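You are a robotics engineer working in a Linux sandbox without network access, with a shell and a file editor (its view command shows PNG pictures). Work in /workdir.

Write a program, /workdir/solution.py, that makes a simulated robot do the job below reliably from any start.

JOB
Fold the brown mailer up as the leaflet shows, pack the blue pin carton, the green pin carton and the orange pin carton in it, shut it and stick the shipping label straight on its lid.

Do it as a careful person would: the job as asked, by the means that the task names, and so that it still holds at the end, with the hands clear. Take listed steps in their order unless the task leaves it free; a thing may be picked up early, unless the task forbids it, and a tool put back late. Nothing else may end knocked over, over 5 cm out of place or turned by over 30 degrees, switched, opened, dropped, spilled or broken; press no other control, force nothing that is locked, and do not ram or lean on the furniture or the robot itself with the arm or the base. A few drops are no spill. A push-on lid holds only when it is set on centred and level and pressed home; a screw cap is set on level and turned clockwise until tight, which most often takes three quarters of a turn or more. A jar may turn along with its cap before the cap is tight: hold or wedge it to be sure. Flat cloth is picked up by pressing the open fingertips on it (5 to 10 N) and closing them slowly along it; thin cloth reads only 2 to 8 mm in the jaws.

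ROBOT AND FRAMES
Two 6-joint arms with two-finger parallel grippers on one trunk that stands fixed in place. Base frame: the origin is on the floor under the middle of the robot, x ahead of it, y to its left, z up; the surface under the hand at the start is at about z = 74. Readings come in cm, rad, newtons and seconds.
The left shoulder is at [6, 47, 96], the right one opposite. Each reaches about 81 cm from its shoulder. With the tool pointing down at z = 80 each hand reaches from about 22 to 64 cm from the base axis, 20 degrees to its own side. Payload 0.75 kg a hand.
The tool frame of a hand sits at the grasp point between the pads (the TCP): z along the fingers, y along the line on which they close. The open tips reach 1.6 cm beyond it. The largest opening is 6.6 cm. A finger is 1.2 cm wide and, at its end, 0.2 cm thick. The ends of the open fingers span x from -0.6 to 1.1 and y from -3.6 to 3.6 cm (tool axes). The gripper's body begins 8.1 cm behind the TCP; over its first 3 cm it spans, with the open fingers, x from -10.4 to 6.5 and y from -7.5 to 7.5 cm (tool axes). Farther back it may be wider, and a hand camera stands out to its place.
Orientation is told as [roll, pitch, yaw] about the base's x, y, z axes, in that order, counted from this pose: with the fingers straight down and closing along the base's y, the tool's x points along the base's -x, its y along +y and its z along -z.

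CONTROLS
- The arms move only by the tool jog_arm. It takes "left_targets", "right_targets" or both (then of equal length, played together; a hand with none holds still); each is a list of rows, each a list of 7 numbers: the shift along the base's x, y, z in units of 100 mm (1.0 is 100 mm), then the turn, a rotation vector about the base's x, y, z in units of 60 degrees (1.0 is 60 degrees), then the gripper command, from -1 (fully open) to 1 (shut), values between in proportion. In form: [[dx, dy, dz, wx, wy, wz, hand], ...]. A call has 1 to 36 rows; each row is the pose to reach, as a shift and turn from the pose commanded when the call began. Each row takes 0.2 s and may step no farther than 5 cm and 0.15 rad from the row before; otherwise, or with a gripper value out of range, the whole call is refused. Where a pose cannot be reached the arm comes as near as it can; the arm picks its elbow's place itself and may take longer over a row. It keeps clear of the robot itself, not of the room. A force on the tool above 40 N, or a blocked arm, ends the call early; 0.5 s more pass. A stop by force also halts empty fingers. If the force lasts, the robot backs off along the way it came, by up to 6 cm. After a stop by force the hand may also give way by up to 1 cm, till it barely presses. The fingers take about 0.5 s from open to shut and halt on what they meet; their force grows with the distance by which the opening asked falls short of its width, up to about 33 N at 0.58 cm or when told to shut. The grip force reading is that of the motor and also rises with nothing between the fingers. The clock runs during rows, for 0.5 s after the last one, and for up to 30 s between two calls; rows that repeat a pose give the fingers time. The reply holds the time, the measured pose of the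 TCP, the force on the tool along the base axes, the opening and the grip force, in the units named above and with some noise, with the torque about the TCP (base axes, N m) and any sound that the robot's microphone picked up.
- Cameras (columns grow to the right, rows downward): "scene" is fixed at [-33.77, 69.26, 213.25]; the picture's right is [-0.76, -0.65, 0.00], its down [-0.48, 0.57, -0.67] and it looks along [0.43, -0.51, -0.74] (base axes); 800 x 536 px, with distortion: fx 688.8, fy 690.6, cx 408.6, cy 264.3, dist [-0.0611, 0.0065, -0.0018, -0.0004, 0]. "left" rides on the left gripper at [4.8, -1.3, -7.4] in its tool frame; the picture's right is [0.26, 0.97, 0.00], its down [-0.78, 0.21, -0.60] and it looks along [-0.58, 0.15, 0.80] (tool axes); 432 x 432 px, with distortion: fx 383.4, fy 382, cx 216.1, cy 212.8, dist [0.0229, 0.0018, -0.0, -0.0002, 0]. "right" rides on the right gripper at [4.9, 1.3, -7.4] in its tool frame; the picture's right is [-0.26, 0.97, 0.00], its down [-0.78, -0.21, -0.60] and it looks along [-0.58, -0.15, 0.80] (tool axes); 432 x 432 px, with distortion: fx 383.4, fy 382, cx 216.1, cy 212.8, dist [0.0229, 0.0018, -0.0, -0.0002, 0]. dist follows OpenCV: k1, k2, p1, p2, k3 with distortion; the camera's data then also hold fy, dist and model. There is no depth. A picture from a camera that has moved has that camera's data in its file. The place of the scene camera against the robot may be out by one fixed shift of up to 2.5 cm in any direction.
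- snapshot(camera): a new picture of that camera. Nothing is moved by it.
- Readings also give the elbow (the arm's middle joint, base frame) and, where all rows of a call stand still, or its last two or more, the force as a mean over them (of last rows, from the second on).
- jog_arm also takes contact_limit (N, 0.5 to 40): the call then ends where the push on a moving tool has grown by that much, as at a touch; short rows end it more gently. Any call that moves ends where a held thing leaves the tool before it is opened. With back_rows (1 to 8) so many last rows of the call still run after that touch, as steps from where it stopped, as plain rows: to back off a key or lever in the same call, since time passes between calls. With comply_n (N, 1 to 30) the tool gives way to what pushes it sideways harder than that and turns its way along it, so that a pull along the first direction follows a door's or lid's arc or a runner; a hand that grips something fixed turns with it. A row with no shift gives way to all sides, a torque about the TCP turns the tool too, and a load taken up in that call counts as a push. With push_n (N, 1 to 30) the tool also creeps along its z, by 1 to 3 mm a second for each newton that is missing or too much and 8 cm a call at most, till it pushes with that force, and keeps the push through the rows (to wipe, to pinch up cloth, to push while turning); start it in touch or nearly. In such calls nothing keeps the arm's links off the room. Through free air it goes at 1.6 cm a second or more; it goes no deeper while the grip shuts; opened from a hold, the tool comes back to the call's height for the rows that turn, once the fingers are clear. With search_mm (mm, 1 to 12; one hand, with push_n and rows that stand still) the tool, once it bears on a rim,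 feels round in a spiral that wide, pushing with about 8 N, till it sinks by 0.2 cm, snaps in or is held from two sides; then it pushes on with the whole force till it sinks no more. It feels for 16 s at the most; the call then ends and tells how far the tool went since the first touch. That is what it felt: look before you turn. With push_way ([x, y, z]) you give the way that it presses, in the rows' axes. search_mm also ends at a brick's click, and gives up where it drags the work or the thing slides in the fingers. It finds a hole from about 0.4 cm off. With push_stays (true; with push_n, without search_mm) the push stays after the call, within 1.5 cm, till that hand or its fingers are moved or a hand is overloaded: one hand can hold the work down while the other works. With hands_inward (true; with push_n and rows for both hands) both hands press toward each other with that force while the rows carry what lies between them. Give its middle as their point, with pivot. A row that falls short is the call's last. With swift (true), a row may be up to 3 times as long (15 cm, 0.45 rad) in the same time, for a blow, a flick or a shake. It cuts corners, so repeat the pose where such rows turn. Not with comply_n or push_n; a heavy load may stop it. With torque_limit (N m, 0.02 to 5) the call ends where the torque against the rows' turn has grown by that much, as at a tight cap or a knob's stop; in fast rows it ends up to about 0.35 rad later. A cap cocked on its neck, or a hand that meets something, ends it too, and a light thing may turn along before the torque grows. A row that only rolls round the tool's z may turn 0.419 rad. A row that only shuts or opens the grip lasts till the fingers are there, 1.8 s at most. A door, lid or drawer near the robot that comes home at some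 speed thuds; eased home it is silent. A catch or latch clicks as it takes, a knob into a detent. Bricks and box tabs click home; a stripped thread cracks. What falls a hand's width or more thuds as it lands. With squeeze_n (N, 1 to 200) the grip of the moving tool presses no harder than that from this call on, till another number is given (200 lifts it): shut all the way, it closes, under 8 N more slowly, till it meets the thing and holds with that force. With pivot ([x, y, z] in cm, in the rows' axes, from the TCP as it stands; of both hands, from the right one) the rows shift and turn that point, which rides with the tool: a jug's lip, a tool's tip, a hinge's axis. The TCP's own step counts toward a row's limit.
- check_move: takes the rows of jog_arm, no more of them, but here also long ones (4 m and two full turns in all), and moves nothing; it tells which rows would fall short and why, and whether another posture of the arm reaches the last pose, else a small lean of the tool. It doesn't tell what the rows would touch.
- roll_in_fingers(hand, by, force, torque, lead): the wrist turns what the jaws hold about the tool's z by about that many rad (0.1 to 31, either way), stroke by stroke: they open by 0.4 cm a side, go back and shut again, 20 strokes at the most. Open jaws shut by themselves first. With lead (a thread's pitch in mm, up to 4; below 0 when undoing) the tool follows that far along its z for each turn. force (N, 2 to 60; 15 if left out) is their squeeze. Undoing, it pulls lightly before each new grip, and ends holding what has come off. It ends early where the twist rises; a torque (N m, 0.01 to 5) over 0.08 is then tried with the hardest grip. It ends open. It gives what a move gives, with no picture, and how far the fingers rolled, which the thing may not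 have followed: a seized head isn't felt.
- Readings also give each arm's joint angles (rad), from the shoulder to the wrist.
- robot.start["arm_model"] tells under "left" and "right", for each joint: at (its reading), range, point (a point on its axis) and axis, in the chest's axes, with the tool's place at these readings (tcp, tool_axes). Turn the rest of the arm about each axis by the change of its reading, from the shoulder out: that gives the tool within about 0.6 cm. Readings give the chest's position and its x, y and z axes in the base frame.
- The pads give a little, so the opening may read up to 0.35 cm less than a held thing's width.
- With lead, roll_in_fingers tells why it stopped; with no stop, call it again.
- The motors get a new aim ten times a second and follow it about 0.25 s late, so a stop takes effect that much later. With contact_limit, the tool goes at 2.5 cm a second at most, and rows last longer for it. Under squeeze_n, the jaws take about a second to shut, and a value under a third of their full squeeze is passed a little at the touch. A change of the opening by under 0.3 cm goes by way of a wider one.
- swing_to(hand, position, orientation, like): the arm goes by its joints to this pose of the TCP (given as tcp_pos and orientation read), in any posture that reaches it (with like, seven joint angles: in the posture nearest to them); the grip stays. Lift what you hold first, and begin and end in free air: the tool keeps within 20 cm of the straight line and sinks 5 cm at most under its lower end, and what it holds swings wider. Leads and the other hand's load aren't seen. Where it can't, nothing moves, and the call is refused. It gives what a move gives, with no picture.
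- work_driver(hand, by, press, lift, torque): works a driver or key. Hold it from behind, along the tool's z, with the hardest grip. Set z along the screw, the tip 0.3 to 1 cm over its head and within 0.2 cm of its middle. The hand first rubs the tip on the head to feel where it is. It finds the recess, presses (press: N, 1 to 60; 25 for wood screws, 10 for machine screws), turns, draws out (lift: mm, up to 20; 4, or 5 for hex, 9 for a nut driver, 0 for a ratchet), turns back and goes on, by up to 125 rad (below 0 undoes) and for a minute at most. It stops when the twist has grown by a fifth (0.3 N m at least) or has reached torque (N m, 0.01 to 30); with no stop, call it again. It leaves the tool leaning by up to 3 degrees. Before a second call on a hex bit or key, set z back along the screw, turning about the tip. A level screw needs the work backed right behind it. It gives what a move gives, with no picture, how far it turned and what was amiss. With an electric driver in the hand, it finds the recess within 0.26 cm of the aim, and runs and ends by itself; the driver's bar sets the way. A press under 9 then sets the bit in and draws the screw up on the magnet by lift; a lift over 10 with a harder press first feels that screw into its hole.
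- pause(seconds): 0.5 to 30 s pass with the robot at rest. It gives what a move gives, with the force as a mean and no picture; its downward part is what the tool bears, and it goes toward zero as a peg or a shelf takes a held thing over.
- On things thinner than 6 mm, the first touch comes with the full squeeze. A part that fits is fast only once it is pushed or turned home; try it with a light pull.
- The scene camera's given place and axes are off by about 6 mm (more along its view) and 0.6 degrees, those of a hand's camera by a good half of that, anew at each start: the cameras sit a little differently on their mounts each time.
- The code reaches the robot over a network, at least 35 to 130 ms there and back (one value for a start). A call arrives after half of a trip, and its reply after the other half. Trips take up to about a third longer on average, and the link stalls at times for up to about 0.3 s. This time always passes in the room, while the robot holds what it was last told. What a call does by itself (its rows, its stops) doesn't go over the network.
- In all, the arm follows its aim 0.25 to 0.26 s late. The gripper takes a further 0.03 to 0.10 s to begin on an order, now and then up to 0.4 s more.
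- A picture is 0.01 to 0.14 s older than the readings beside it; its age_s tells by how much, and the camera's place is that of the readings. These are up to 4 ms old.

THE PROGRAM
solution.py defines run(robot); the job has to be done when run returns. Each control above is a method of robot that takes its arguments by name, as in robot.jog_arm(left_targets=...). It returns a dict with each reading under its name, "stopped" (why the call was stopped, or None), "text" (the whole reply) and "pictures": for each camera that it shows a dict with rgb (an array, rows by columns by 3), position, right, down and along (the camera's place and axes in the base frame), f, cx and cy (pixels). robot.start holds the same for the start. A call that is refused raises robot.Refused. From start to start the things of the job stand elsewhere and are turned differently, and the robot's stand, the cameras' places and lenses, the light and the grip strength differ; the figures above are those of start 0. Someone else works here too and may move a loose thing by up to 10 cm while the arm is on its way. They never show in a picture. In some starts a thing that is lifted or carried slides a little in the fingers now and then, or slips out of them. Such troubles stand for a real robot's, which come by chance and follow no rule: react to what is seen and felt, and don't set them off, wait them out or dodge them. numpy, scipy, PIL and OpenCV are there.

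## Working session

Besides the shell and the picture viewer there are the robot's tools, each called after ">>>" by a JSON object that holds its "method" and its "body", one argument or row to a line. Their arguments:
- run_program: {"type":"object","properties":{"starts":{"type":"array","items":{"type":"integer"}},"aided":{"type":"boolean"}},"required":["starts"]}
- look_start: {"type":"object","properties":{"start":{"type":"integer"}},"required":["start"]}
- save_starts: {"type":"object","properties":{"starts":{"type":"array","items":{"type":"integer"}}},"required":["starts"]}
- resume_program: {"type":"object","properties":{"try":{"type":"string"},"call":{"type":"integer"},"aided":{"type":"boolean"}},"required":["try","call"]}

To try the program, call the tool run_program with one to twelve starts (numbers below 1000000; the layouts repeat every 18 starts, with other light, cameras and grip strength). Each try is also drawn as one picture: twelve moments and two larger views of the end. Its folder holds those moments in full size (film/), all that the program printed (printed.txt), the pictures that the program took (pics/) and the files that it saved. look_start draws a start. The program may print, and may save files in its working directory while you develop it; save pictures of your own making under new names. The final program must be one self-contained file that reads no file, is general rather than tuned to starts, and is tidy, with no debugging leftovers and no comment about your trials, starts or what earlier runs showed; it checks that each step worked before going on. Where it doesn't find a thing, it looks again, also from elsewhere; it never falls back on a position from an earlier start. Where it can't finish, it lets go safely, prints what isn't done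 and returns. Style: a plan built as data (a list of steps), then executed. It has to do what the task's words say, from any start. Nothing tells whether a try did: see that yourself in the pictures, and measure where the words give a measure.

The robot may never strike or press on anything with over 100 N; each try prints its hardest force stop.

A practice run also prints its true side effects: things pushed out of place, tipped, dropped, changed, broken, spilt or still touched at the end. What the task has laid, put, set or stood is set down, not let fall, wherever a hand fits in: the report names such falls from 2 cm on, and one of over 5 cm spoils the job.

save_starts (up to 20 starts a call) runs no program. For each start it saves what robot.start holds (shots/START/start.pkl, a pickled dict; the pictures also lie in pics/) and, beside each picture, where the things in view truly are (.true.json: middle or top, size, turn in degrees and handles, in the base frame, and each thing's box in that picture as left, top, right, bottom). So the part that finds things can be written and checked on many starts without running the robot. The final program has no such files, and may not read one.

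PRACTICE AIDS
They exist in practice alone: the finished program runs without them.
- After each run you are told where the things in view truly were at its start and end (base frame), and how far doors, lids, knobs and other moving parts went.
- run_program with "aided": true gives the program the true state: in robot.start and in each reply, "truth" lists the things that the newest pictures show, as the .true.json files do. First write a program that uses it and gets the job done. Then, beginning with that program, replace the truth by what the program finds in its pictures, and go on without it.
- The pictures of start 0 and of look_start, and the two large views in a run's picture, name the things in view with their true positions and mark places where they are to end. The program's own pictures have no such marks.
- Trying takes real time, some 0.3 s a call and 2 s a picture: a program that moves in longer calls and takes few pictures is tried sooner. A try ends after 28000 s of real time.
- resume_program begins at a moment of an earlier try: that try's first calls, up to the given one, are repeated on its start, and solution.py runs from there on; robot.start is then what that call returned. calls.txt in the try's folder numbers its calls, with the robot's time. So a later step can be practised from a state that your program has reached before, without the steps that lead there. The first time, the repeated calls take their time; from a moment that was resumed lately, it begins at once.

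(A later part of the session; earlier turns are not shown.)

>>> {"method": "run_program", "body": {
  "starts": [72,73,74,75,76,77,78,79,80,81,82,87]
}}

```text
start 72: the program ran to its end; ended at 669 s after 378 calls; force stops 0; side effects: none; picture: runs/105_start72/film.png
truly, at the start (base frame, cm): brown mailer middle [32.5, -18.5, 74.1], turned -100.0 degrees; blue pin carton middle [54.3, 12.3, 74.8], turned 23.0 degrees; brown mailer inside top [32.9, -18.6, 74.3], turned -100.0 degrees; green pin carton middle [39.7, 23.6, 74.8], turned -7.0 degrees; orange pin carton middle [59.0, 23.6, 74.8], turned -173.0 degrees; shipping label middle [36.9, -55.5, 81.5], turned -114.0 degrees; brown mailer left inner wall middle [36.5, 3.6, 74.1], turned to 0.0 degrees (shut 90.0, open 0.0); brown mailer left wall top middle [35.8, -0.3, 74.1], turned to 0.0 degrees (shut 90.0, open 0.0); brown mailer left outer wall middle [35.1, -4.2, 74.1], turned to -0.0 degrees (shut 90.0, open 0.0); brown mailer left front ear middle [25.8, -4.1, 74.1], turned to -0.0 degrees (shut 90.0, open 0.0); brown mailer back wall middle [41.7, -20.2, 74.1], turned to -0.0 degrees (shut 90.0, open 0.0); brown mailer right back ear middle [39.2, -32.9, 74.1], turned to 0.0 degrees (shut 90.0, open 0.0); brown mailer left back ear middle [43.8, -7.3, 74.1], turned to 0.0 degrees (shut 90.0, open 0.0); brown mailer front wall middle [23.4, -16.8, 74.1], turned to -0.0 degrees (shut 90.0, open 0.0); brown mailer right outer wall middle [29.9, -32.8, 74.1], turned to -0.0 degrees (shut 90.0, open 0.0); brown mailer lid middle [50.7, -21.8, 74.1], turned to -0.0 degrees (shut 90.0, open 0.0)
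truly, at the end (base frame, cm): brown mailer middle [38.4, 2.4, 74.1], turned -94.0 degrees; shipping label middle [38.7, 2.3, 81.4], turned -92.0 degrees; brown mailer left wall top middle [39.2, 12.9, 81.5], turned to 80.3 degrees (shut 90.0, open 0.0); brown mailer left front ear middle [35.6, 13.1, 77.9], turned to 89.6 degrees (shut 90.0, open 0.0); brown mailer right wall top middle [37.7, -8.1, 81.5], turned to 79.8 degrees (shut 90.0, open 0.0); brown mailer left outer wall middle [39.2, 13.2, 77.8], turned to 89.7 degrees (shut 90.0, open 0.0); brown mailer left inner wall middle [39.1, 12.5, 78.0], turned to 99.0 degrees (shut 90.0, open 0.0); brown mailer left lid wing middle [39.5, 11.7, 78.5], turned to 97.5 degrees (shut 90.0, open 0.0); brown mailer right front ear middle [34.1, -7.9, 77.9], turned to 89.5 degrees (shut 90.0, open 0.0); brown mailer right outer wall middle [37.7, -8.4, 77.8], turned to 89.7 degrees (shut 90.0, open 0.0); brown mailer right inner wall middle [37.7, -7.7, 78.0], turned to 99.5 degrees (shut 90.0, open 0.0); brown mailer lid middle [38.6, 2.4, 81.2], turned to 92.8 degrees (shut 90.0, open 0.0); brown mailer front wall middle [32.4, 2.8, 77.7], turned to 82.9 degrees (shut 90.0, open 0.0); brown mailer tuck flap middle [33.1, 2.7, 77.7], turned to 86.6 degrees (shut 90.0, open 0.0); brown mailer back wall middle [44.1, 2.0, 77.8], turned to 89.6 degrees (shut 90.0, open 0.0); label feeder middle [39.2, -56.6, 77.7], turned -114.0 degrees
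truly, parts that move: brown mailer left inner wall turns from 90 (shut) to 0 (open) degrees: 0 at the start, 0 to 137.7 on the way, 99 at the end; brown mailer left wall top turns from 90 (shut) to 0 (open) degrees: 0 at the start, -3.5 to 92 on the way, 80.3 at the end; brown mailer left outer wall turns from 90 (shut) to 0 (open) degrees: -0 at the start, -1.6 to 90.4 on the way, 89.7 at the end; brown mailer left front ear turns from 90 (shut) to 0 (open) degrees: -0 at the start, -0 to 155 on the way, 89.6 at the end; brown mailer back wall turns from 90 (shut) to 0 (open) degrees: -0 at the start, -0 to 156.2 on the way, 89.6 at the end; brown mailer right back ear turns from 90 (shut) to 0 (open) degrees: 0 at the start, -55.5 to 159.6 on the way, 89.5 at the end; brown mailer left back ear turns from 90 (shut) to 0 (open) degrees: 0 at the start, -55.5 to 163.7 on the way, 89.5 at the end; brown mailer front wall turns from 90 (shut) to 0 (open) degrees: -0 at the start, -0.3 to 102.3 on the way, 82.9 at the end
The mailer is folded, packed, shut and labelled.

start 73: the program ran to its end; ended at 621 s after 355 calls; force stops 0; side effects: none; picture: runs/105_start73/film.png
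truly, at the start (base frame, cm): brown mailer middle [33.9, -4.5, 74.1], turned -116.0 degrees; blue pin carton middle [53.7, 19.6, 74.8], turned -32.0 degrees; brown mailer inside top [34.2, -4.7, 74.3], turned -116.0 degrees; green pin carton middle [44.9, 31.0, 74.8], turned -2.0 degrees; orange pin carton middle [33.7, 45.5, 74.8], turned -48.0 degrees; shipping label middle [36.4, -45.0, 81.5], turned -81.0 degrees; brown mailer left inner wall middle [43.8, 15.6, 74.1], turned to 0.0 degrees (shut 90.0, open 0.0); brown mailer left wall top middle [42.1, 12.1, 74.1], turned to 0.0 degrees (shut 90.0, open 0.0); brown mailer left front ear middle [31.4, 11.2, 74.1], turned to -0.0 degrees (shut 90.0, open 0.0); brown mailer left outer wall middle [40.3, 8.5, 74.1], turned to -0.0 degrees (shut 90.0, open 0.0); brown mailer left back ear middle [47.9, 3.1, 74.1], turned to 0.0 degrees (shut 90.0, open 0.0); brown mailer right outer wall middle [27.4, -17.5, 74.1], turned to -0.0 degrees (shut 90.0, open 0.0); brown mailer right back ear middle [36.3, -20.2, 74.1], turned to 0.0 degrees (shut 90.0, open 0.0); brown mailer back wall middle [42.2, -8.6, 74.1], turned to -0.0 degrees (shut 90.0, open 0.0); brown mailer right wall top middle [25.6, -21.1, 74.1], turned to 0.0 degrees (shut 90.0, open 0.0); brown mailer front wall middle [25.5, -0.4, 74.1], turned to -0.0 degrees (shut 90.0, open 0.0)
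truly, at the end (base frame, cm): brown mailer middle [39.5, 2.0, 74.1], turned -97.0 degrees; shipping label middle [40.2, 2.0, 81.4], turned -95.0 degrees; brown mailer left wall top middle [40.8, 12.5, 81.5], turned to 78.9 degrees (shut 90.0, open 0.0); brown mailer left front ear middle [37.3, 12.9, 78.0], turned to 89.7 degrees (shut 90.0, open 0.0); brown mailer right wall top middle [38.1, -8.4, 81.5], turned to 78.7 degrees (shut 90.0, open 0.0); brown mailer left outer wall middle [40.9, 12.8, 77.8], turned to 89.7 degrees (shut 90.0, open 0.0); brown mailer left inner wall middle [40.8, 12.1, 78.0], turned to 100.4 degrees (shut 90.0, open 0.0); brown mailer left lid wing middle [41.6, 11.2, 78.5], turned to 96.5 degrees (shut 90.0, open 0.0); brown mailer right front ear middle [34.6, -7.9, 78.0], turned to 89.7 degrees (shut 90.0, open 0.0); brown mailer right outer wall middle [38.1, -8.7, 77.8], turned to 89.7 degrees (shut 90.0, open 0.0); brown mailer right inner wall middle [38.2, -8.0, 78.0], turned to 100.7 degrees (shut 90.0, open 0.0); brown mailer left back ear middle [44.2, 12.0, 77.9], turned to 89.5 degrees (shut 90.0, open 0.0); brown mailer right back ear middle [41.5, -8.8, 77.9], turned to 89.5 degrees (shut 90.0, open 0.0); label feeder middle [39.0, -44.6, 77.7], turned -81.0 degrees; brown mailer front wall middle [33.4, 2.8, 77.7], turned to 82.7 degrees (shut 90.0, open 0.0); brown mailer tuck flap middle [34.5, 2.7, 77.7], turned to 81.8 degrees (shut 90.0, open 0.0)
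truly, parts that move: brown mailer left inner wall turns from 90 (shut) to 0 (open) degrees: 0 at the start, 0 to 136.1 on the way, 100.4 at the end; brown mailer left wall top turns from 90 (shut) to 0 (open) degrees: 0 at the start, -3.6 to 90.6 on the way, 78.9 at the end; brown mailer left front ear turns from 90 (shut) to 0 (open) degrees: -0 at the start, -0 to 156.9 on the way, 89.7 at the end; brown mailer left outer wall turns from 90 (shut) to 0 (open) degrees: -0 at the start, -0.3 to 90.4 on the way, 89.7 at the end; brown mailer left back ear turns from 90 (shut) to 0 (open) degrees: 0 at the start, -67.1 to 166.7 on the way, 89.5 at the end; brown mailer right outer wall turns from 90 (shut) to 0 (open) degrees: -0 at the start, -1.8 to 90.4 on the way, 89.7 at the end; brown mailer right back ear turns from 90 (shut) to 0 (open) degrees: 0 at the start, -67.1 to 157.7 on the way, 89.5 at the end; brown mailer back wall turns from 90 (shut) to 0 (open) degrees: -0 at the start, -0 to 159.8 on the way, 85.2 at the end
The mailer is folded, packed, shut and labelled.

start 74: the program ran to its end; ended at 626 s after 354 calls; force stops 0; side effects: none; picture: runs/105_start74/film.png
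truly, at the start (base frame, cm): brown mailer middle [32.5, 13.6, 74.1], turned -110.0 degrees; blue pin carton middle [45.3, 55.8, 74.8], turned 16.0 degrees; brown mailer inside top [32.9, 13.5, 74.3], turned -110.0 degrees; green pin carton middle [51.7, 34.1, 74.8], turned -104.0 degrees; orange pin carton middle [26.7, 43.2, 74.8], turned 39.0 degrees; shipping label middle [49.6, -32.0, 81.5], turned -67.0 degrees; brown mailer right outer wall middle [27.5, 0.0, 74.1], turned to -0.0 degrees (shut 90.0, open 0.0); brown mailer right wall top middle [26.2, -3.8, 74.1], turned to 0.0 degrees (shut 90.0, open 0.0); brown mailer right back ear middle [36.6, -1.8, 74.1], turned to 0.0 degrees (shut 90.0, open 0.0); brown mailer right inner wall middle [24.8, -7.5, 74.1], turned to 0.0 degrees (shut 90.0, open 0.0); brown mailer left inner wall middle [40.2, 34.6, 74.1], turned to 0.0 degrees (shut 90.0, open 0.0); brown mailer left wall top middle [38.8, 31.0, 74.1], turned to 0.0 degrees (shut 90.0, open 0.0); brown mailer back wall middle [41.3, 10.4, 74.1], turned to -0.0 degrees (shut 90.0, open 0.0); brown mailer front wall middle [23.8, 16.8, 74.1], turned to -0.0 degrees (shut 90.0, open 0.0); brown mailer left outer wall middle [37.5, 27.2, 74.1], turned to -0.0 degrees (shut 90.0, open 0.0); brown mailer left front ear middle [28.3, 29.0, 74.1], turned to -0.0 degrees (shut 90.0, open 0.0)
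truly, at the end (base frame, cm): shipping label middle [39.7, 2.0, 81.4], turned -94.0 degrees; brown mailer left wall top middle [40.3, 12.9, 81.5], turned to 80.0 degrees (shut 90.0, open 0.0); brown mailer left front ear middle [36.7, 13.2, 77.9], turned to 89.6 degrees (shut 90.0, open 0.0); brown mailer left outer wall middle [40.3, 13.3, 77.8], turned to 89.7 degrees (shut 90.0, open 0.0); brown mailer left inner wall middle [40.2, 12.6, 78.0], turned to 99.3 degrees (shut 90.0, open 0.0); brown mailer left lid wing middle [40.5, 11.8, 78.5], turned to 97.0 degrees (shut 90.0, open 0.0); brown mailer right wall top middle [38.4, -8.0, 81.5], turned to 80.1 degrees (shut 90.0, open 0.0); brown mailer right front ear middle [34.8, -7.7, 77.9], turned to 89.6 degrees (shut 90.0, open 0.0); brown mailer right outer wall middle [38.3, -8.4, 77.8], turned to 89.7 degrees (shut 90.0, open 0.0); brown mailer right inner wall middle [38.4, -7.6, 78.0], turned to 99.3 degrees (shut 90.0, open 0.0); brown mailer lid middle [39.5, 2.4, 81.2], turned to 92.4 degrees (shut 90.0, open 0.0); brown mailer front wall middle [33.2, 3.0, 77.7], turned to 82.9 degrees (shut 90.0, open 0.0); brown mailer tuck flap middle [34.0, 2.9, 77.7], turned to 87.0 degrees (shut 90.0, open 0.0); label feeder middle [51.9, -31.0, 77.7], turned -67.0 degrees; brown mailer back wall middle [44.9, 1.9, 77.8], turned to 90.0 degrees (shut 90.0, open 0.0)
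truly, parts that move: brown mailer right outer wall turns from 90 (shut) to 0 (open) degrees: -0 at the start, -2.8 to 90.4 on the way, 89.7 at the end; brown mailer right wall top turns from 90 (shut) to 0 (open) degrees: 0 at the start, -3.4 to 92.3 on the way, 80.1 at the end; brown mailer right back ear turns from 90 (shut) to 0 (open) degrees: 0 at the start, -53.4 to 158.6 on the way, 89.5 at the end; brown mailer right inner wall turns from 90 (shut) to 0 (open) degrees: 0 at the start, 0 to 137.7 on the way, 99.3 at the end; brown mailer left inner wall turns from 90 (shut) to 0 (open) degrees: 0 at the start, 0 to 132.6 on the way, 99.3 at the end; brown mailer left wall top turns from 90 (shut) to 0 (open) degrees: 0 at the start, -3.6 to 90.8 on the way, 80 at the end; brown mailer back wall turns from 90 (shut) to 0 (open) degrees: -0 at the start, -0 to 155.6 on the way, 90 at the end; brown mailer front wall turns from 90 (shut) to 0 (open) degrees: -0 at the start, -0 to 102.3 on the way, 82.9 at the end
The mailer is folded, packed, shut and labelled.

start 75: the program ran to its end; ended at 647 s after 375 calls; force stops 0; side effects: none; picture: runs/105_start75/film.png
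truly, at the start (base frame, cm): brown mailer middle [29.8, -5.0, 74.1], turned -62.0 degrees; blue pin carton middle [35.8, 21.3, 74.8], turned -7.0 degrees; brown mailer inside top [30.1, -4.8, 74.3], turned -62.0 degrees; green pin carton middle [31.9, 30.0, 74.8], turned 7.0 degrees; orange pin carton middle [43.4, 36.1, 74.8], turned 177.0 degrees; shipping label middle [51.3, -38.6, 81.5], turned -57.0 degrees; brown mailer left lid wing middle [40.0, 14.7, 74.1], turned to -0.0 degrees (shut 90.0, open 0.0); brown mailer left back ear middle [31.6, 10.8, 74.1], turned to 0.0 degrees (shut 90.0, open 0.0); brown mailer lid middle [46.0, 3.8, 74.2], turned to -0.0 degrees (shut 90.0, open 0.0); brown mailer left wall top middle [21.0, 11.3, 74.1], turned to 0.0 degrees (shut 90.0, open 0.0); brown mailer left outer wall middle [22.9, 7.8, 74.1], turned to -0.0 degrees (shut 90.0, open 0.0); brown mailer left inner wall middle [19.1, 14.7, 74.1], turned to 0.0 degrees (shut 90.0, open 0.0); brown mailer back wall middle [38.0, -0.5, 74.1], turned to -0.0 degrees (shut 90.0, open 0.0); brown mailer tuck flap middle [53.7, 8.0, 74.2], turned to -0.0 degrees (shut 90.0, open 0.0); brown mailer front wall middle [21.6, -9.4, 74.1], turned to -0.0 degrees (shut 90.0, open 0.0); brown mailer right outer wall middle [36.7, -17.7, 74.1], turned to 0.0 degrees (shut 90.0, open 0.0)
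truly, at the end (base frame, cm): shipping label middle [38.8, 2.1, 81.4], turned -89.0 degrees; brown mailer left wall top middle [38.8, 12.9, 81.5], turned to 79.8 degrees (shut 90.0, open 0.0); brown mailer left front ear middle [35.2, 12.9, 77.9], turned to 89.6 degrees (shut 90.0, open 0.0); brown mailer left outer wall middle [38.8, 13.2, 77.8], turned to 89.7 degrees (shut 90.0, open 0.0); brown mailer left inner wall middle [38.8, 12.5, 78.0], turned to 99.6 degrees (shut 90.0, open 0.0); brown mailer left lid wing middle [39.0, 11.7, 78.5], turned to 97.7 degrees (shut 90.0, open 0.0); brown mailer right wall top middle [38.4, -8.2, 81.5], turned to 80.1 degrees (shut 90.0, open 0.0); brown mailer right front ear middle [34.8, -8.1, 77.9], turned to 89.7 degrees (shut 90.0, open 0.0); brown mailer right outer wall middle [38.4, -8.5, 77.8], turned to 89.7 degrees (shut 90.0, open 0.0); brown mailer right inner wall middle [38.4, -7.8, 78.0], turned to 99.3 degrees (shut 90.0, open 0.0); brown mailer lid middle [38.7, 2.3, 81.2], turned to 91.6 degrees (shut 90.0, open 0.0); brown mailer front wall middle [32.5, 2.5, 77.7], turned to 82.9 degrees (shut 90.0, open 0.0); brown mailer tuck flap middle [33.2, 2.5, 77.7], turned to 87.9 degrees (shut 90.0, open 0.0); label feeder middle [53.5, -37.2, 77.7], turned -57.0 degrees; brown mailer back wall middle [44.2, 2.2, 77.8], turned to 90.8 degrees (shut 90.0, open 0.0)
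truly, parts that move: brown mailer left lid wing turns from 90 (shut) to 0 (open) degrees: -0 at the start, -5 to 172 on the way, 97.7 at the end; brown mailer left back ear turns from 90 (shut) to 0 (open) degrees: 0 at the start, -59.5 to 167.2 on the way, 89.5 at the end; brown mailer lid turns from 90 (shut) to 0 (open) degrees: -0 at the start, -12.4 to 91.6 on the way, 91.6 at the end; brown mailer left wall top turns from 90 (shut) to 0 (open) degrees: 0 at the start, -3.5 to 89.1 on the way, 79.8 at the end; brown mailer left outer wall turns from 90 (shut) to 0 (open) degrees: -0 at the start, -1.7 to 90.4 on the way, 89.7 at the end; brown mailer left inner wall turns from 90 (shut) to 0 (open) degrees: 0 at the start, 0 to 137.3 on the way, 99.6 at the end; brown mailer back wall turns from 90 (shut) to 0 (open) degrees: -0 at the start, -0 to 157.5 on the way, 90.8 at the end; brown mailer tuck flap turns from 90 (shut) to 0 (open) degrees: -0 at the start, -0.6 to 114.4 on the way, 87.9 at the end
The mailer is folded, packed, shut and labelled.

start 76: the program ran to its end; ended at 631 s after 366 calls; force stops 0; side effects: none; picture: runs/105_start76/film.png
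truly, at the start (base frame, cm): brown mailer middle [34.8, -12.6, 74.1], turned -123.0 degrees; blue pin carton middle [26.9, 18.6, 74.8], turned 12.0 degrees; brown mailer inside top [35.1, -12.8, 74.3], turned -123.0 degrees; green pin carton middle [45.5, 21.8, 74.8], turned 12.0 degrees; orange pin carton middle [37.5, 40.9, 74.8], turned -131.0 degrees; shipping label middle [50.0, -43.7, 81.5], turned -75.0 degrees; brown mailer front wall middle [27.0, -7.6, 74.1], turned to -0.0 degrees (shut 90.0, open 0.0); brown mailer back wall middle [42.6, -17.7, 74.1], turned to -0.0 degrees (shut 90.0, open 0.0); brown mailer right outer wall middle [26.9, -24.8, 74.1], turned to -0.0 degrees (shut 90.0, open 0.0); brown mailer right front ear middle [20.0, -18.6, 74.1], turned to -0.0 degrees (shut 90.0, open 0.0); brown mailer right back ear middle [35.4, -28.5, 74.1], turned to 0.0 degrees (shut 90.0, open 0.0); brown mailer left front ear middle [34.2, 3.3, 74.1], turned to -0.0 degrees (shut 90.0, open 0.0); brown mailer left outer wall middle [42.7, -0.4, 74.1], turned to -0.0 degrees (shut 90.0, open 0.0); brown mailer right wall top middle [24.8, -28.1, 74.1], turned to 0.0 degrees (shut 90.0, open 0.0); brown mailer left back ear middle [49.6, -6.6, 74.1], turned to 0.0 degrees (shut 90.0, open 0.0); brown mailer left wall top middle [44.8, 2.9, 74.1], turned to 0.0 degrees (shut 90.0, open 0.0)
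truly, at the end (base frame, cm): shipping label middle [39.7, 1.6, 81.4], turned -95.0 degrees; brown mailer left wall top middle [40.8, 12.6, 81.5], turned to 79.8 degrees (shut 90.0, open 0.0); brown mailer left front ear middle [37.3, 12.9, 78.0], turned to 89.9 degrees (shut 90.0, open 0.0); brown mailer right wall top middle [38.5, -8.3, 81.5], turned to 80.0 degrees (shut 90.0, open 0.0); brown mailer left outer wall middle [40.9, 12.9, 77.8], turned to 89.7 degrees (shut 90.0, open 0.0); brown mailer left inner wall middle [40.8, 12.2, 78.0], turned to 99.6 degrees (shut 90.0, open 0.0); brown mailer left lid wing middle [41.0, 11.4, 78.5], turned to 95.9 degrees (shut 90.0, open 0.0); brown mailer right front ear middle [34.9, -7.9, 78.0], turned to 89.9 degrees (shut 90.0, open 0.0); brown mailer right outer wall middle [38.4, -8.7, 77.8], turned to 89.7 degrees (shut 90.0, open 0.0); brown mailer right inner wall middle [38.5, -8.0, 78.0], turned to 99.3 degrees (shut 90.0, open 0.0); brown mailer lid middle [39.8, 2.1, 81.2], turned to 92.3 degrees (shut 90.0, open 0.0); brown mailer front wall middle [33.6, 2.8, 77.7], turned to 82.8 degrees (shut 90.0, open 0.0); brown mailer tuck flap middle [34.3, 2.7, 77.7], turned to 87.1 degrees (shut 90.0, open 0.0); brown mailer back wall middle [45.3, 1.5, 77.8], turned to 90.1 degrees (shut 90.0, open 0.0); label feeder middle [52.5, -43.0, 77.7], turned -75.0 degrees
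truly, parts that move: brown mailer front wall turns from 90 (shut) to 0 (open) degrees: -0 at the start, -0.8 to 103 on the way, 82.8 at the end; brown mailer back wall turns from 90 (shut) to 0 (open) degrees: -0 at the start, -0 to 158.7 on the way, 90.1 at the end; brown mailer right outer wall turns from 90 (shut) to 0 (open) degrees: -0 at the start, -1.6 to 90.4 on the way, 89.7 at the end; brown mailer right front ear turns from 90 (shut) to 0 (open) degrees: -0 at the start, -0 to 156.4 on the way, 89.9 at the end; brown mailer right back ear turns from 90 (shut) to 0 (open) degrees: 0 at the start, -63.4 to 159.9 on the way, 89.5 at the end; brown mailer left front ear turns from 90 (shut) to 0 (open) degrees: -0 at the start, -0 to 155.7 on the way, 89.9 at the end; brown mailer left outer wall turns from 90 (shut) to 0 (open) degrees: -0 at the start, -0.9 to 90.4 on the way, 89.7 at the end; brown mailer right wall top turns from 90 (shut) to 0 (open) degrees: 0 at the start, -3.6 to 90 on the way, 80 at the end
The mailer is folded, packed, shut and labelled.

start 77: the program ran to its end; ended at 674 s after 389 calls; force stops 0; side effects: none; picture: runs/105_start77/film.png
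truly, at the start (base frame, cm): brown mailer middle [30.0, -4.6, 74.1], turned -74.0 degrees; blue pin carton middle [40.6, 30.5, 74.8], turned -8.0 degrees; green pin carton middle [33.8, 37.0, 74.8], turned 3.0 degrees; orange pin carton middle [42.5, 49.4, 74.8], turned -54.0 degrees; shipping label middle [45.7, -34.4, 81.5], turned -85.0 degrees; brown mailer back wall middle [39.0, -2.1, 74.1], turned to -0.0 degrees (shut 90.0, open 0.0); brown mailer right back ear middle [42.3, -14.6, 74.1], turned to 0.0 degrees (shut 90.0, open 0.0); brown mailer lid middle [47.8, 0.4, 74.1], turned to -0.0 degrees (shut 90.0, open 0.0); brown mailer front wall middle [21.1, -7.1, 74.1], turned to -0.0 degrees (shut 90.0, open 0.0); brown mailer left back ear middle [35.3, 10.4, 74.1], turned to 0.0 degrees (shut 90.0, open 0.0); brown mailer right outer wall middle [33.9, -18.5, 74.1], turned to -0.0 degrees (shut 90.0, open 0.0); brown mailer left outer wall middle [26.1, 9.4, 74.1], turned to -0.0 degrees (shut 90.0, open 0.0); brown mailer right lid wing middle [51.1, -11.6, 74.1], turned to 0.0 degrees (shut 90.0, open 0.0); brown mailer right wall top middle [35.0, -22.4, 74.1], turned to 0.0 degrees (shut 90.0, open 0.0); brown mailer left lid wing middle [44.4, 12.3, 74.1], turned to 0.0 degrees (shut 90.0, open 0.0); brown mailer left front ear middle [17.7, 5.5, 74.1], turned to -0.0 degrees (shut 90.0, open 0.0)
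truly, at the end (base frame, cm): shipping label middle [39.0, 1.8, 81.4], turned -90.0 degrees; brown mailer left wall top middle [38.7, 12.6, 81.5], turned to 79.7 degrees (shut 90.0, open 0.0); brown mailer left front ear middle [35.2, 12.7, 77.9], turned to 89.7 degrees (shut 90.0, open 0.0); brown mailer left outer wall middle [38.7, 12.9, 77.8], turned to 89.7 degrees (shut 90.0, open 0.0); brown mailer left inner wall middle [38.7, 12.2, 78.0], turned to 99.7 degrees (shut 90.0, open 0.0); brown mailer left lid wing middle [38.9, 11.5, 78.5], turned to 96.9 degrees (shut 90.0, open 0.0); brown mailer right wall top middle [38.3, -8.4, 81.5], turned to 79.9 degrees (shut 90.0, open 0.0); brown mailer right front ear middle [34.8, -8.3, 77.9], turned to 89.8 degrees (shut 90.0, open 0.0); brown mailer right outer wall middle [38.3, -8.8, 77.8], turned to 89.7 degrees (shut 90.0, open 0.0); brown mailer right inner wall middle [38.3, -8.1, 78.0], turned to 99.5 degrees (shut 90.0, open 0.0); brown mailer right lid wing middle [38.6, -7.3, 78.5], turned to 97.8 degrees (shut 90.0, open 0.0); label feeder middle [48.3, -34.1, 77.7], turned -85.0 degrees; brown mailer lid middle [38.6, 2.1, 81.2], turned to 91.6 degrees (shut 90.0, open 0.0); brown mailer front wall middle [32.4, 2.2, 77.7], turned to 82.8 degrees (shut 90.0, open 0.0); brown mailer tuck flap middle [33.2, 2.2, 77.7], turned to 87.8 degrees (shut 90.0, open 0.0); brown mailer back wall middle [44.1, 2.0, 77.8], turned to 90.8 degrees (shut 90.0, open 0.0)
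truly, parts that move: brown mailer back wall turns from 90 (shut) to 0 (open) degrees: -0 at the start, -0 to 156.2 on the way, 90.8 at the end; brown mailer right back ear turns from 90 (shut) to 0 (open) degrees: 0 at the start, -55.9 to 157.2 on the way, 89.5 at the end; brown mailer lid turns from 90 (shut) to 0 (open) degrees: -0 at the start, -12.9 to 91.6 on the way, 91.6 at the end; brown mailer front wall turns from 90 (shut) to 0 (open) degrees: -0 at the start, -0 to 101.3 on the way, 82.8 at the end; brown mailer left back ear turns from 90 (shut) to 0 (open) degrees: 0 at the start, -55.9 to 164.6 on the way, 89.5 at the end; brown mailer right outer wall turns from 90 (shut) to 0 (open) degrees: -0 at the start, -0.5 to 90.4 on the way, 89.7 at the end; brown mailer left outer wall turns from 90 (shut) to 0 (open) degrees: -0 at the start, -0.1 to 90.4 on the way, 89.7 at the end; brown mailer right lid wing turns from 90 (shut) to 0 (open) degrees: 0 at the start, -1.3 to 172 on the way, 97.8 at the end
start back: the back crease stands at 16 degrees
The mailer is folded, packed, shut and labelled.

start 78: the program ran to its end; ended at 167 s after 181 calls; force stops 0; side effects: none; picture: runs/105_start78/film.png
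truly, at the start (base frame, cm): brown mailer middle [34.8, -8.6, 74.1], turned -70.0 degrees; blue pin carton middle [42.3, 25.1, 74.8], turned -2.0 degrees; brown mailer inside top [35.2, -8.4, 74.3], turned -70.0 degrees; green pin carton middle [42.3, 31.6, 74.8], turned 8.0 degrees; orange pin carton middle [46.3, 43.7, 74.8], turned -103.0 degrees; shipping label middle [49.2, -41.2, 81.5], turned -60.0 degrees; brown mailer left inner wall middle [27.3, 12.5, 74.1], turned to 0.0 degrees (shut 90.0, open 0.0); brown mailer left back ear middle [39.1, 6.8, 74.1], turned to 0.0 degrees (shut 90.0, open 0.0); brown mailer left wall top middle [28.6, 8.8, 74.1], turned to 0.0 degrees (shut 90.0, open 0.0); brown mailer left lid wing middle [48.0, 9.3, 74.1], turned to 0.0 degrees (shut 90.0, open 0.0); brown mailer left outer wall middle [30.0, 5.1, 74.1], turned to -0.0 degrees (shut 90.0, open 0.0); brown mailer front wall middle [26.1, -11.7, 74.1], turned to -0.0 degrees (shut 90.0, open 0.0); brown mailer back wall middle [43.6, -5.5, 74.1], turned to -0.0 degrees (shut 90.0, open 0.0); brown mailer right outer wall middle [39.7, -22.2, 74.1], turned to -0.0 degrees (shut 90.0, open 0.0); brown mailer right front ear middle [30.6, -23.9, 74.1], turned to -0.0 degrees (shut 90.0, open 0.0); brown mailer right back ear middle [47.8, -17.8, 74.1], turned to 0.0 degrees (shut 90.0, open 0.0)
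truly, at the end (base frame, cm): brown mailer middle [34.8, -8.6, 74.1], turned -70.0 degrees; blue pin carton middle [42.3, 25.1, 74.8], turned -2.0 degrees; brown mailer inside top [35.2, -8.4, 74.3], turned -70.0 degrees; green pin carton middle [42.3, 31.6, 74.8], turned 8.0 degrees; orange pin carton middle [46.3, 43.7, 74.8], turned -103.0 degrees; shipping label middle [49.2, -41.2, 81.5], turned -60.0 degrees; brown mailer right front ear middle [30.6, -23.9, 74.1], turned to -0.0 degrees (shut 90.0, open 0.0); brown mailer right outer wall middle [39.7, -22.2, 74.1], turned to -0.0 degrees (shut 90.0, open 0.0); brown mailer right wall top middle [41.0, -26.0, 74.1], turned to 0.0 degrees (shut 90.0, open 0.0); brown mailer right inner wall middle [42.4, -29.7, 74.1], turned to 0.0 degrees (shut 90.0, open 0.0); brown mailer left inner wall middle [27.3, 12.5, 74.1], turned to 0.0 degrees (shut 90.0, open 0.0); brown mailer front wall middle [26.1, -11.7, 74.1], turned to -0.0 degrees (shut 90.0, open 0.0); brown mailer left wall top middle [28.6, 8.8, 74.1], turned to 0.0 degrees (shut 90.0, open 0.0); brown mailer right back ear middle [47.8, -17.8, 74.1], turned to 0.0 degrees (shut 90.0, open 0.0); brown mailer left outer wall middle [30.0, 5.1, 74.1], turned to -0.0 degrees (shut 90.0, open 0.0); brown mailer left back ear middle [39.1, 6.8, 74.1], turned to 0.0 degrees (shut 90.0, open 0.0)
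truly, parts that move: brown mailer left inner wall turns from 90 (shut) to 0 (open) degrees: 0 at the start, 0 to 0 on the way, 0 at the end; brown mailer left back ear turns from 90 (shut) to 0 (open) degrees: 0 at the start, 0 to 0 on the way, 0 at the end; brown mailer left wall top turns from 90 (shut) to 0 (open) degrees: 0 at the start, 0 to 0 on the way, 0 at the end; brown mailer left lid wing turns from 90 (shut) to 0 (open) degrees: 0 at the start, 0 to 0 on the way, 0 at the end; brown mailer left outer wall turns from 90 (shut) to 0 (open) degrees: -0 at the start, -0 to -0 on the way, -0 at the end; brown mailer front wall turns from 90 (shut) to 0 (open) degrees: -0 at the start, -0 to -0 on the way, -0 at the end; brown mailer back wall turns from 90 (shut) to 0 (open) degrees: -0 at the start, -0 to -0 on the way, -0 at the end; brown mailer right outer wall turns from 90 (shut) to 0 (open) degrees: -0 at the start, -0 to -0 on the way, -0 at the end
survey: the blue carton was not found
survey: the blue carton was not found
survey: the blue carton was not found
survey: the blue carton was not found
Not done: find the things; make room for folding; slide the blank into place; start the side flaps; start the back wall; fold the back wall up; fold the front wall up; place the mailer for the right wall; fold the right back ear; fold the right front ear; raise the right wall; square the front and back walls; roll the right wall over the ears; flatten the right wall's top; lock the right wall; place the mailer for a change of hands; let go of the front wall; take the front wall; place the mailer for the left wall; fold the left back ear; fold the left front ear; raise the left wall; square the front and back walls; roll the left wall over the ears; flatten the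 left wall's top; lock the left wall; place the mailer for packing; let go of the front wall; pack the first carton; pack the second carton; pack the third carton; fold the tuck flap; start the wings; fold the wings in; shut the lid; lay the label on the lid; stick the label down

start 79: the program ran to its end; ended at 627 s after 346 calls; force stops 0; side effects: none; picture: runs/105_start79/film.png
truly, at the start (base frame, cm): brown mailer middle [34.5, -1.0, 74.1], turned -88.0 degrees; blue pin carton middle [51.0, 28.6, 74.8], turned -180.0 degrees; brown mailer inside top [34.9, -1.0, 74.3], turned -88.0 degrees; green pin carton middle [52.8, 21.8, 74.8], turned -9.0 degrees; orange pin carton middle [55.3, 35.8, 74.8], turned -17.0 degrees; shipping label middle [43.1, -52.7, 81.5], turned -108.0 degrees; brown mailer right outer wall middle [35.1, -15.5, 74.1], turned to -0.0 degrees (shut 90.0, open 0.0); brown mailer right front ear middle [25.8, -14.4, 74.1], turned to -0.0 degrees (shut 90.0, open 0.0); brown mailer right wall top middle [35.2, -19.5, 74.1], turned to 0.0 degrees (shut 90.0, open 0.0); brown mailer left inner wall middle [33.7, 21.4, 74.1], turned to 0.0 degrees (shut 90.0, open 0.0); brown mailer left wall top middle [33.8, 17.4, 74.1], turned to 0.0 degrees (shut 90.0, open 0.0); brown mailer right back ear middle [44.2, -13.7, 74.1], turned to 0.0 degrees (shut 90.0, open 0.0); brown mailer front wall middle [25.2, -1.4, 74.1], turned to -0.0 degrees (shut 90.0, open 0.0); brown mailer right inner wall middle [35.3, -23.4, 74.1], turned to 0.0 degrees (shut 90.0, open 0.0); brown mailer left outer wall middle [34.0, 13.5, 74.1], turned to -0.0 degrees (shut 90.0, open 0.0); brown mailer back wall middle [43.8, -0.7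, 74.1], turned to -0.0 degrees (shut 90.0, open 0.0)
truly, at the end (base frame, cm): brown mailer middle [37.3, 2.4, 74.1], turned -92.0 degrees; shipping label middle [37.6, 2.2, 81.4], turned -89.0 degrees; brown mailer left wall top middle [37.7, 12.9, 81.5], turned to 78.9 degrees (shut 90.0, open 0.0); brown mailer left front ear middle [34.2, 13.1, 77.9], turned to 89.7 degrees (shut 90.0, open 0.0); brown mailer left outer wall middle [37.8, 13.3, 77.8], turned to 89.7 degrees (shut 90.0, open 0.0); brown mailer left inner wall middle [37.7, 12.6, 78.0], turned to 100.4 degrees (shut 90.0, open 0.0); brown mailer left lid wing middle [38.1, 11.8, 78.5], turned to 96.1 degrees (shut 90.0, open 0.0); brown mailer right wall top middle [36.8, -8.1, 81.5], turned to 78.9 degrees (shut 90.0, open 0.0); brown mailer right front ear middle [33.3, -7.9, 77.9], turned to 89.7 degrees (shut 90.0, open 0.0); brown mailer right outer wall middle [36.8, -8.4, 77.8], turned to 89.7 degrees (shut 90.0, open 0.0); brown mailer right inner wall middle [36.9, -7.7, 78.0], turned to 100.5 degrees (shut 90.0, open 0.0); brown mailer lid middle [37.5, 2.4, 81.2], turned to 93.1 degrees (shut 90.0, open 0.0); brown mailer front wall middle [31.2, 2.7, 77.7], turned to 82.8 degrees (shut 90.0, open 0.0); brown mailer tuck flap middle [32.0, 2.7, 77.7], turned to 86.2 degrees (shut 90.0, open 0.0); brown mailer back wall middle [43.0, 2.2, 77.8], turned to 89.3 degrees (shut 90.0, open 0.0); label feeder middle [45.6, -53.5, 77.7], turned -108.0 degrees
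truly, parts that move: brown mailer right outer wall turns from 90 (shut) to 0 (open) degrees: -0 at the start, -1.7 to 90.4 on the way, 89.7 at the end; brown mailer right front ear turns from 90 (shut) to 0 (open) degrees: -0 at the start, -0 to 158.2 on the way, 89.7 at the end; brown mailer right wall top turns from 90 (shut) to 0 (open) degrees: 0 at the start, -3.4 to 87.8 on the way, 78.9 at the end; brown mailer left inner wall turns from 90 (shut) to 0 (open) degrees: 0 at the start, 0 to 135.8 on the way, 100.4 at the end; brown mailer left wall top turns from 90 (shut) to 0 (open) degrees: 0 at the start, -3.6 to 94.5 on the way, 78.9 at the end; brown mailer right back ear turns from 90 (shut) to 0 (open) degrees: 0 at the start, -59 to 159.1 on the way, 89.5 at the end; brown mailer front wall turns from 90 (shut) to 0 (open) degrees: -0 at the start, -0 to 101.4 on the way, 82.8 at the end; brown mailer right inner wall turns from 90 (shut) to 0 (open) degrees: 0 at the start, 0 to 138.7 on the way, 100.5 at the end
The mailer is folded, packed, shut and labelled.

start 80: the program ran to its end; ended at 669 s after 372 calls; force stops 0; side effects: none; picture: runs/105_start80/film.png
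truly, at the start (base frame, cm): brown mailer middle [29.0, 0.3, 74.1], turned -60.0 degrees; blue pin carton middle [39.1, 30.6, 74.8], turned -14.0 degrees; brown mailer inside top [29.3, 0.5, 74.3], turned -60.0 degrees; green pin carton middle [41.3, 38.2, 74.8], turned 0.0 degrees; orange pin carton middle [25.7, 46.5, 74.8], turned 13.0 degrees; shipping label middle [34.5, -42.1, 81.5], turned -65.0 degrees; brown mailer right back ear middle [43.4, -6.3, 74.1], turned to 0.0 degrees (shut 90.0, open 0.0); brown mailer back wall middle [37.0, 5.0, 74.1], turned to -0.0 degrees (shut 90.0, open 0.0); brown mailer right outer wall middle [36.3, -12.2, 74.1], turned to -0.0 degrees (shut 90.0, open 0.0); brown mailer left lid wing middle [38.6, 20.3, 74.1], turned to 0.0 degrees (shut 90.0, open 0.0); brown mailer right wall top middle [38.3, -15.6, 74.1], turned to 0.0 degrees (shut 90.0, open 0.0); brown mailer right front ear middle [27.6, -15.5, 74.1], turned to -0.0 degrees (shut 90.0, open 0.0); brown mailer front wall middle [21.0, -4.3, 74.1], turned to -0.0 degrees (shut 90.0, open 0.0); brown mailer right lid wing middle [51.1, -1.2, 74.1], turned to 0.0 degrees (shut 90.0, open 0.0); brown mailer right inner wall middle [40.2, -19.0, 74.1], turned to 0.0 degrees (shut 90.0, open 0.0); brown mailer lid middle [44.9, 9.6, 74.1], turned to -0.0 degrees (shut 90.0, open 0.0)
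truly, at the end (base frame, cm): shipping label middle [39.3, 2.0, 81.4], turned -91.0 degrees; brown mailer left wall top middle [39.8, 12.8, 81.5], turned to 81.2 degrees (shut 90.0, open 0.0); brown mailer left front ear middle [36.2, 13.0, 77.9], turned to 89.5 degrees (shut 90.0, open 0.0); brown mailer left outer wall middle [39.8, 13.1, 77.8], turned to 89.7 degrees (shut 90.0, open 0.0); brown mailer right wall top middle [38.8, -8.2, 81.5], turned to 81.1 degrees (shut 90.0, open 0.0); brown mailer left inner wall middle [39.8, 12.4, 78.0], turned to 98.2 degrees (shut 90.0, open 0.0); brown mailer left lid wing middle [40.0, 11.6, 78.5], turned to 97.8 degrees (shut 90.0, open 0.0); label feeder middle [36.9, -41.0, 77.7], turned -65.0 degrees; brown mailer right front ear middle [35.2, -8.0, 77.9], turned to 89.5 degrees (shut 90.0, open 0.0); brown mailer right outer wall middle [38.8, -8.6, 77.8], turned to 89.7 degrees (shut 90.0, open 0.0); brown mailer right inner wall middle [38.8, -7.8, 78.0], turned to 98.3 degrees (shut 90.0, open 0.0); brown mailer lid middle [39.3, 2.3, 81.2], turned to 91.6 degrees (shut 90.0, open 0.0); brown mailer front wall middle [33.2, 2.6, 77.7], turned to 83.0 degrees (shut 90.0, open 0.0); brown mailer tuck flap middle [33.9, 2.5, 77.7], turned to 87.8 degrees (shut 90.0, open 0.0); brown mailer back wall middle [44.9, 2.0, 77.8], turned to 90.8 degrees (shut 90.0, open 0.0)
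truly, parts that move: brown mailer right back ear turns from 90 (shut) to 0 (open) degrees: 0 at the start, -50.7 to 159.7 on the way, 89.5 at the end; brown mailer back wall turns from 90 (shut) to 0 (open) degrees: -0 at the start, -0 to 154.8 on the way, 90.8 at the end; brown mailer right outer wall turns from 90 (shut) to 0 (open) degrees: -0 at the start, -0.4 to 90.4 on the way, 89.7 at the end; brown mailer left lid wing turns from 90 (shut) to 0 (open) degrees: 0 at the start, -6.2 to 172 on the way, 97.8 at the end; brown mailer right wall top turns from 90 (shut) to 0 (open) degrees: 0 at the start, -3.5 to 90.9 on the way, 81.1 at the end; brown mailer right front ear turns from 90 (shut) to 0 (open) degrees: -0 at the start, -0 to 156.5 on the way, 89.5 at the end; brown mailer front wall turns from 90 (shut) to 0 (open) degrees: -0 at the start, -0 to 102 on the way, 83 at the end; brown mailer right lid wing turns from 90 (shut) to 0 (open) degrees: 0 at the start, -1.4 to 172 on the way, 97 at the end
The mailer is folded, packed, shut and labelled.

start 81: the program ran to its end; ended at 624 s after 355 calls; force stops 0; side effects: none; picture: runs/105_start81/film.png
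truly, at the start (base frame, cm): brown mailer middle [32.5, -5.7, 74.1], turned -102.0 degrees; blue pin carton middle [50.7, 23.2, 74.8], turned -35.0 degrees; brown mailer inside top [32.9, -5.8, 74.3], turned -102.0 degrees; green pin carton middle [41.7, 33.3, 74.8], turned 6.0 degrees; orange pin carton middle [31.9, 47.3, 74.8], turned 117.0 degrees; shipping label middle [37.0, -44.2, 81.5], turned -124.0 degrees; brown mailer back wall middle [41.6, -7.6, 74.1], turned to -0.0 degrees (shut 90.0, open 0.0); brown mailer right outer wall middle [29.5, -19.9, 74.1], turned to -0.0 degrees (shut 90.0, open 0.0); brown mailer front wall middle [23.4, -3.8, 74.1], turned to -0.0 degrees (shut 90.0, open 0.0); brown mailer right back ear middle [38.7, -20.3, 74.1], turned to 0.0 degrees (shut 90.0, open 0.0); brown mailer right front ear middle [20.8, -16.5, 74.1], turned to -0.0 degrees (shut 90.0, open 0.0); brown mailer right wall top middle [28.6, -23.8, 74.1], turned to 0.0 degrees (shut 90.0, open 0.0); brown mailer left inner wall middle [37.1, 16.2, 74.1], turned to 0.0 degrees (shut 90.0, open 0.0); brown mailer lid middle [50.5, -9.5, 74.1], turned to -0.0 degrees (shut 90.0, open 0.0); brown mailer left outer wall middle [35.5, 8.5, 74.1], turned to -0.0 degrees (shut 90.0, open 0.0); brown mailer left back ear middle [44.1, 5.1, 74.1], turned to 0.0 degrees (shut 90.0, open 0.0)
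truly, at the end (base frame, cm): shipping label middle [39.3, 1.7, 81.4], turned -94.0 degrees; brown mailer left wall top middle [40.0, 12.3, 81.5], turned to 79.0 degrees (shut 90.0, open 0.0); brown mailer left front ear middle [36.5, 12.7, 77.9], turned to 89.7 degrees (shut 90.0, open 0.0); brown mailer right wall top middle [38.1, -8.6, 81.5], turned to 79.7 degrees (shut 90.0, open 0.0); brown mailer left outer wall middle [40.1, 12.7, 77.8], turned to 89.7 degrees (shut 90.0, open 0.0); brown mailer left inner wall middle [40.0, 12.0, 78.0], turned to 100.3 degrees (shut 90.0, open 0.0); brown mailer left lid wing middle [40.1, 11.2, 78.5], turned to 96.7 degrees (shut 90.0, open 0.0); brown mailer right front ear middle [34.6, -8.3, 77.9], turned to 89.8 degrees (shut 90.0, open 0.0); brown mailer right outer wall middle [38.1, -8.9, 77.8], turned to 89.7 degrees (shut 90.0, open 0.0); brown mailer right inner wall middle [38.2, -8.2, 78.0], turned to 99.6 degrees (shut 90.0, open 0.0); brown mailer lid middle [39.1, 1.9, 81.2], turned to 91.6 degrees (shut 90.0, open 0.0); brown mailer front wall middle [33.0, 2.4, 77.7], turned to 82.8 degrees (shut 90.0, open 0.0); label feeder middle [39.2, -45.6, 77.7], turned -124.0 degrees; brown mailer tuck flap middle [33.7, 2.4, 77.7], turned to 87.9 degrees (shut 90.0, open 0.0); brown mailer back wall middle [44.6, 1.4, 77.8], turned to 90.8 degrees (shut 90.0, open 0.0)
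truly, parts that move: brown mailer back wall turns from 90 (shut) to 0 (open) degrees: -0 at the start, -0 to 159.5 on the way, 90.8 at the end; brown mailer right outer wall turns from 90 (shut) to 0 (open) degrees: -0 at the start, -1.7 to 90.4 on the way, 89.7 at the end; brown mailer front wall turns from 90 (shut) to 0 (open) degrees: -0 at the start, -0.4 to 102 on the way, 82.8 at the end; brown mailer right back ear turns from 90 (shut) to 0 (open) degrees: 0 at the start, -66.1 to 159.5 on the way, 89.5 at the end; brown mailer right front ear turns from 90 (shut) to 0 (open) degrees: -0 at the start, -0 to 154.5 on the way, 89.8 at the end; brown mailer right wall top turns from 90 (shut) to 0 (open) degrees: 0 at the start, -3.6 to 95.3 on the way, 79.7 at the end; brown mailer left inner wall turns from 90 (shut) to 0 (open) degrees: 0 at the start, 0 to 136.6 on the way, 100.3 at the end; brown mailer lid turns from 90 (shut) to 0 (open) degrees: -0 at the start, -12.3 to 91.6 on the way, 91.6 at the end
The mailer is folded, packed, shut and labelled.

start 82: the program ran to its end; ended at 610 s after 349 calls; force stops 0; side effects: none; picture: runs/105_start82/film.png
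truly, at the start (base frame, cm): brown mailer middle [34.1, -7.0, 74.1], turned -72.0 degrees; blue pin carton middle [54.7, 21.0, 74.8], turned -43.0 degrees; brown mailer inside top [34.4, -6.8, 74.3], turned -72.0 degrees; green pin carton middle [33.3, 28.4, 74.8], turned 25.0 degrees; orange pin carton middle [40.0, 44.4, 74.8], turned 114.0 degrees; shipping label middle [35.6, -43.1, 81.5], turned -113.0 degrees; brown mailer front wall middle [25.2, -9.8, 74.1], turned to -0.0 degrees (shut 90.0, open 0.0); brown mailer right outer wall middle [38.5, -20.8, 74.1], turned to -0.0 degrees (shut 90.0, open 0.0); brown mailer right front ear middle [29.3, -22.2, 74.1], turned to -0.0 degrees (shut 90.0, open 0.0); brown mailer back wall middle [42.9, -4.1, 74.1], turned to -0.0 degrees (shut 90.0, open 0.0); brown mailer right wall top middle [39.7, -24.6, 74.1], turned to 0.0 degrees (shut 90.0, open 0.0); brown mailer right back ear middle [46.7, -16.6, 74.1], turned to 0.0 degrees (shut 90.0, open 0.0); brown mailer left inner wall middle [27.2, 14.4, 74.1], turned to 0.0 degrees (shut 90.0, open 0.0); brown mailer left wall top middle [28.4, 10.6, 74.1], turned to 0.0 degrees (shut 90.0, open 0.0); brown mailer right inner wall middle [40.9, -28.3, 74.1], turned to 0.0 degrees (shut 90.0, open 0.0); brown mailer left outer wall middle [29.6, 6.8, 74.1], turned to -0.0 degrees (shut 90.0, open 0.0)
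truly, at the end (base frame, cm): shipping label middle [39.4, 1.5, 81.4], turned -92.0 degrees; brown mailer left wall top middle [39.9, 12.2, 81.5], turned to 80.4 degrees (shut 90.0, open 0.0); brown mailer left front ear middle [36.3, 12.4, 77.9], turned to 89.6 degrees (shut 90.0, open 0.0); brown mailer right wall top middle [38.7, -8.8, 81.5], turned to 80.3 degrees (shut 90.0, open 0.0); brown mailer left outer wall middle [39.9, 12.5, 77.8], turned to 89.7 degrees (shut 90.0, open 0.0); brown mailer left inner wall middle [39.9, 11.8, 78.0], turned to 98.9 degrees (shut 90.0, open 0.0); brown mailer left lid wing middle [40.0, 11.1, 78.5], turned to 95.6 degrees (shut 90.0, open 0.0); brown mailer right front ear middle [35.1, -8.6, 77.9], turned to 89.6 degrees (shut 90.0, open 0.0); brown mailer right outer wall middle [38.7, -9.1, 77.8], turned to 89.7 degrees (shut 90.0, open 0.0); brown mailer right inner wall middle [38.7, -8.4, 78.0], turned to 99.0 degrees (shut 90.0, open 0.0); label feeder middle [38.0, -44.1, 77.7], turned -113.0 degrees; brown mailer lid middle [39.3, 1.7, 81.2], turned to 91.6 degrees (shut 90.0, open 0.0); brown mailer front wall middle [33.2, 2.0, 77.7], turned to 82.9 degrees (shut 90.0, open 0.0); brown mailer tuck flap middle [33.9, 2.0, 77.7], turned to 87.9 degrees (shut 90.0, open 0.0); brown mailer back wall middle [44.9, 1.4, 77.8], turned to 90.9 degrees (shut 90.0, open 0.0)
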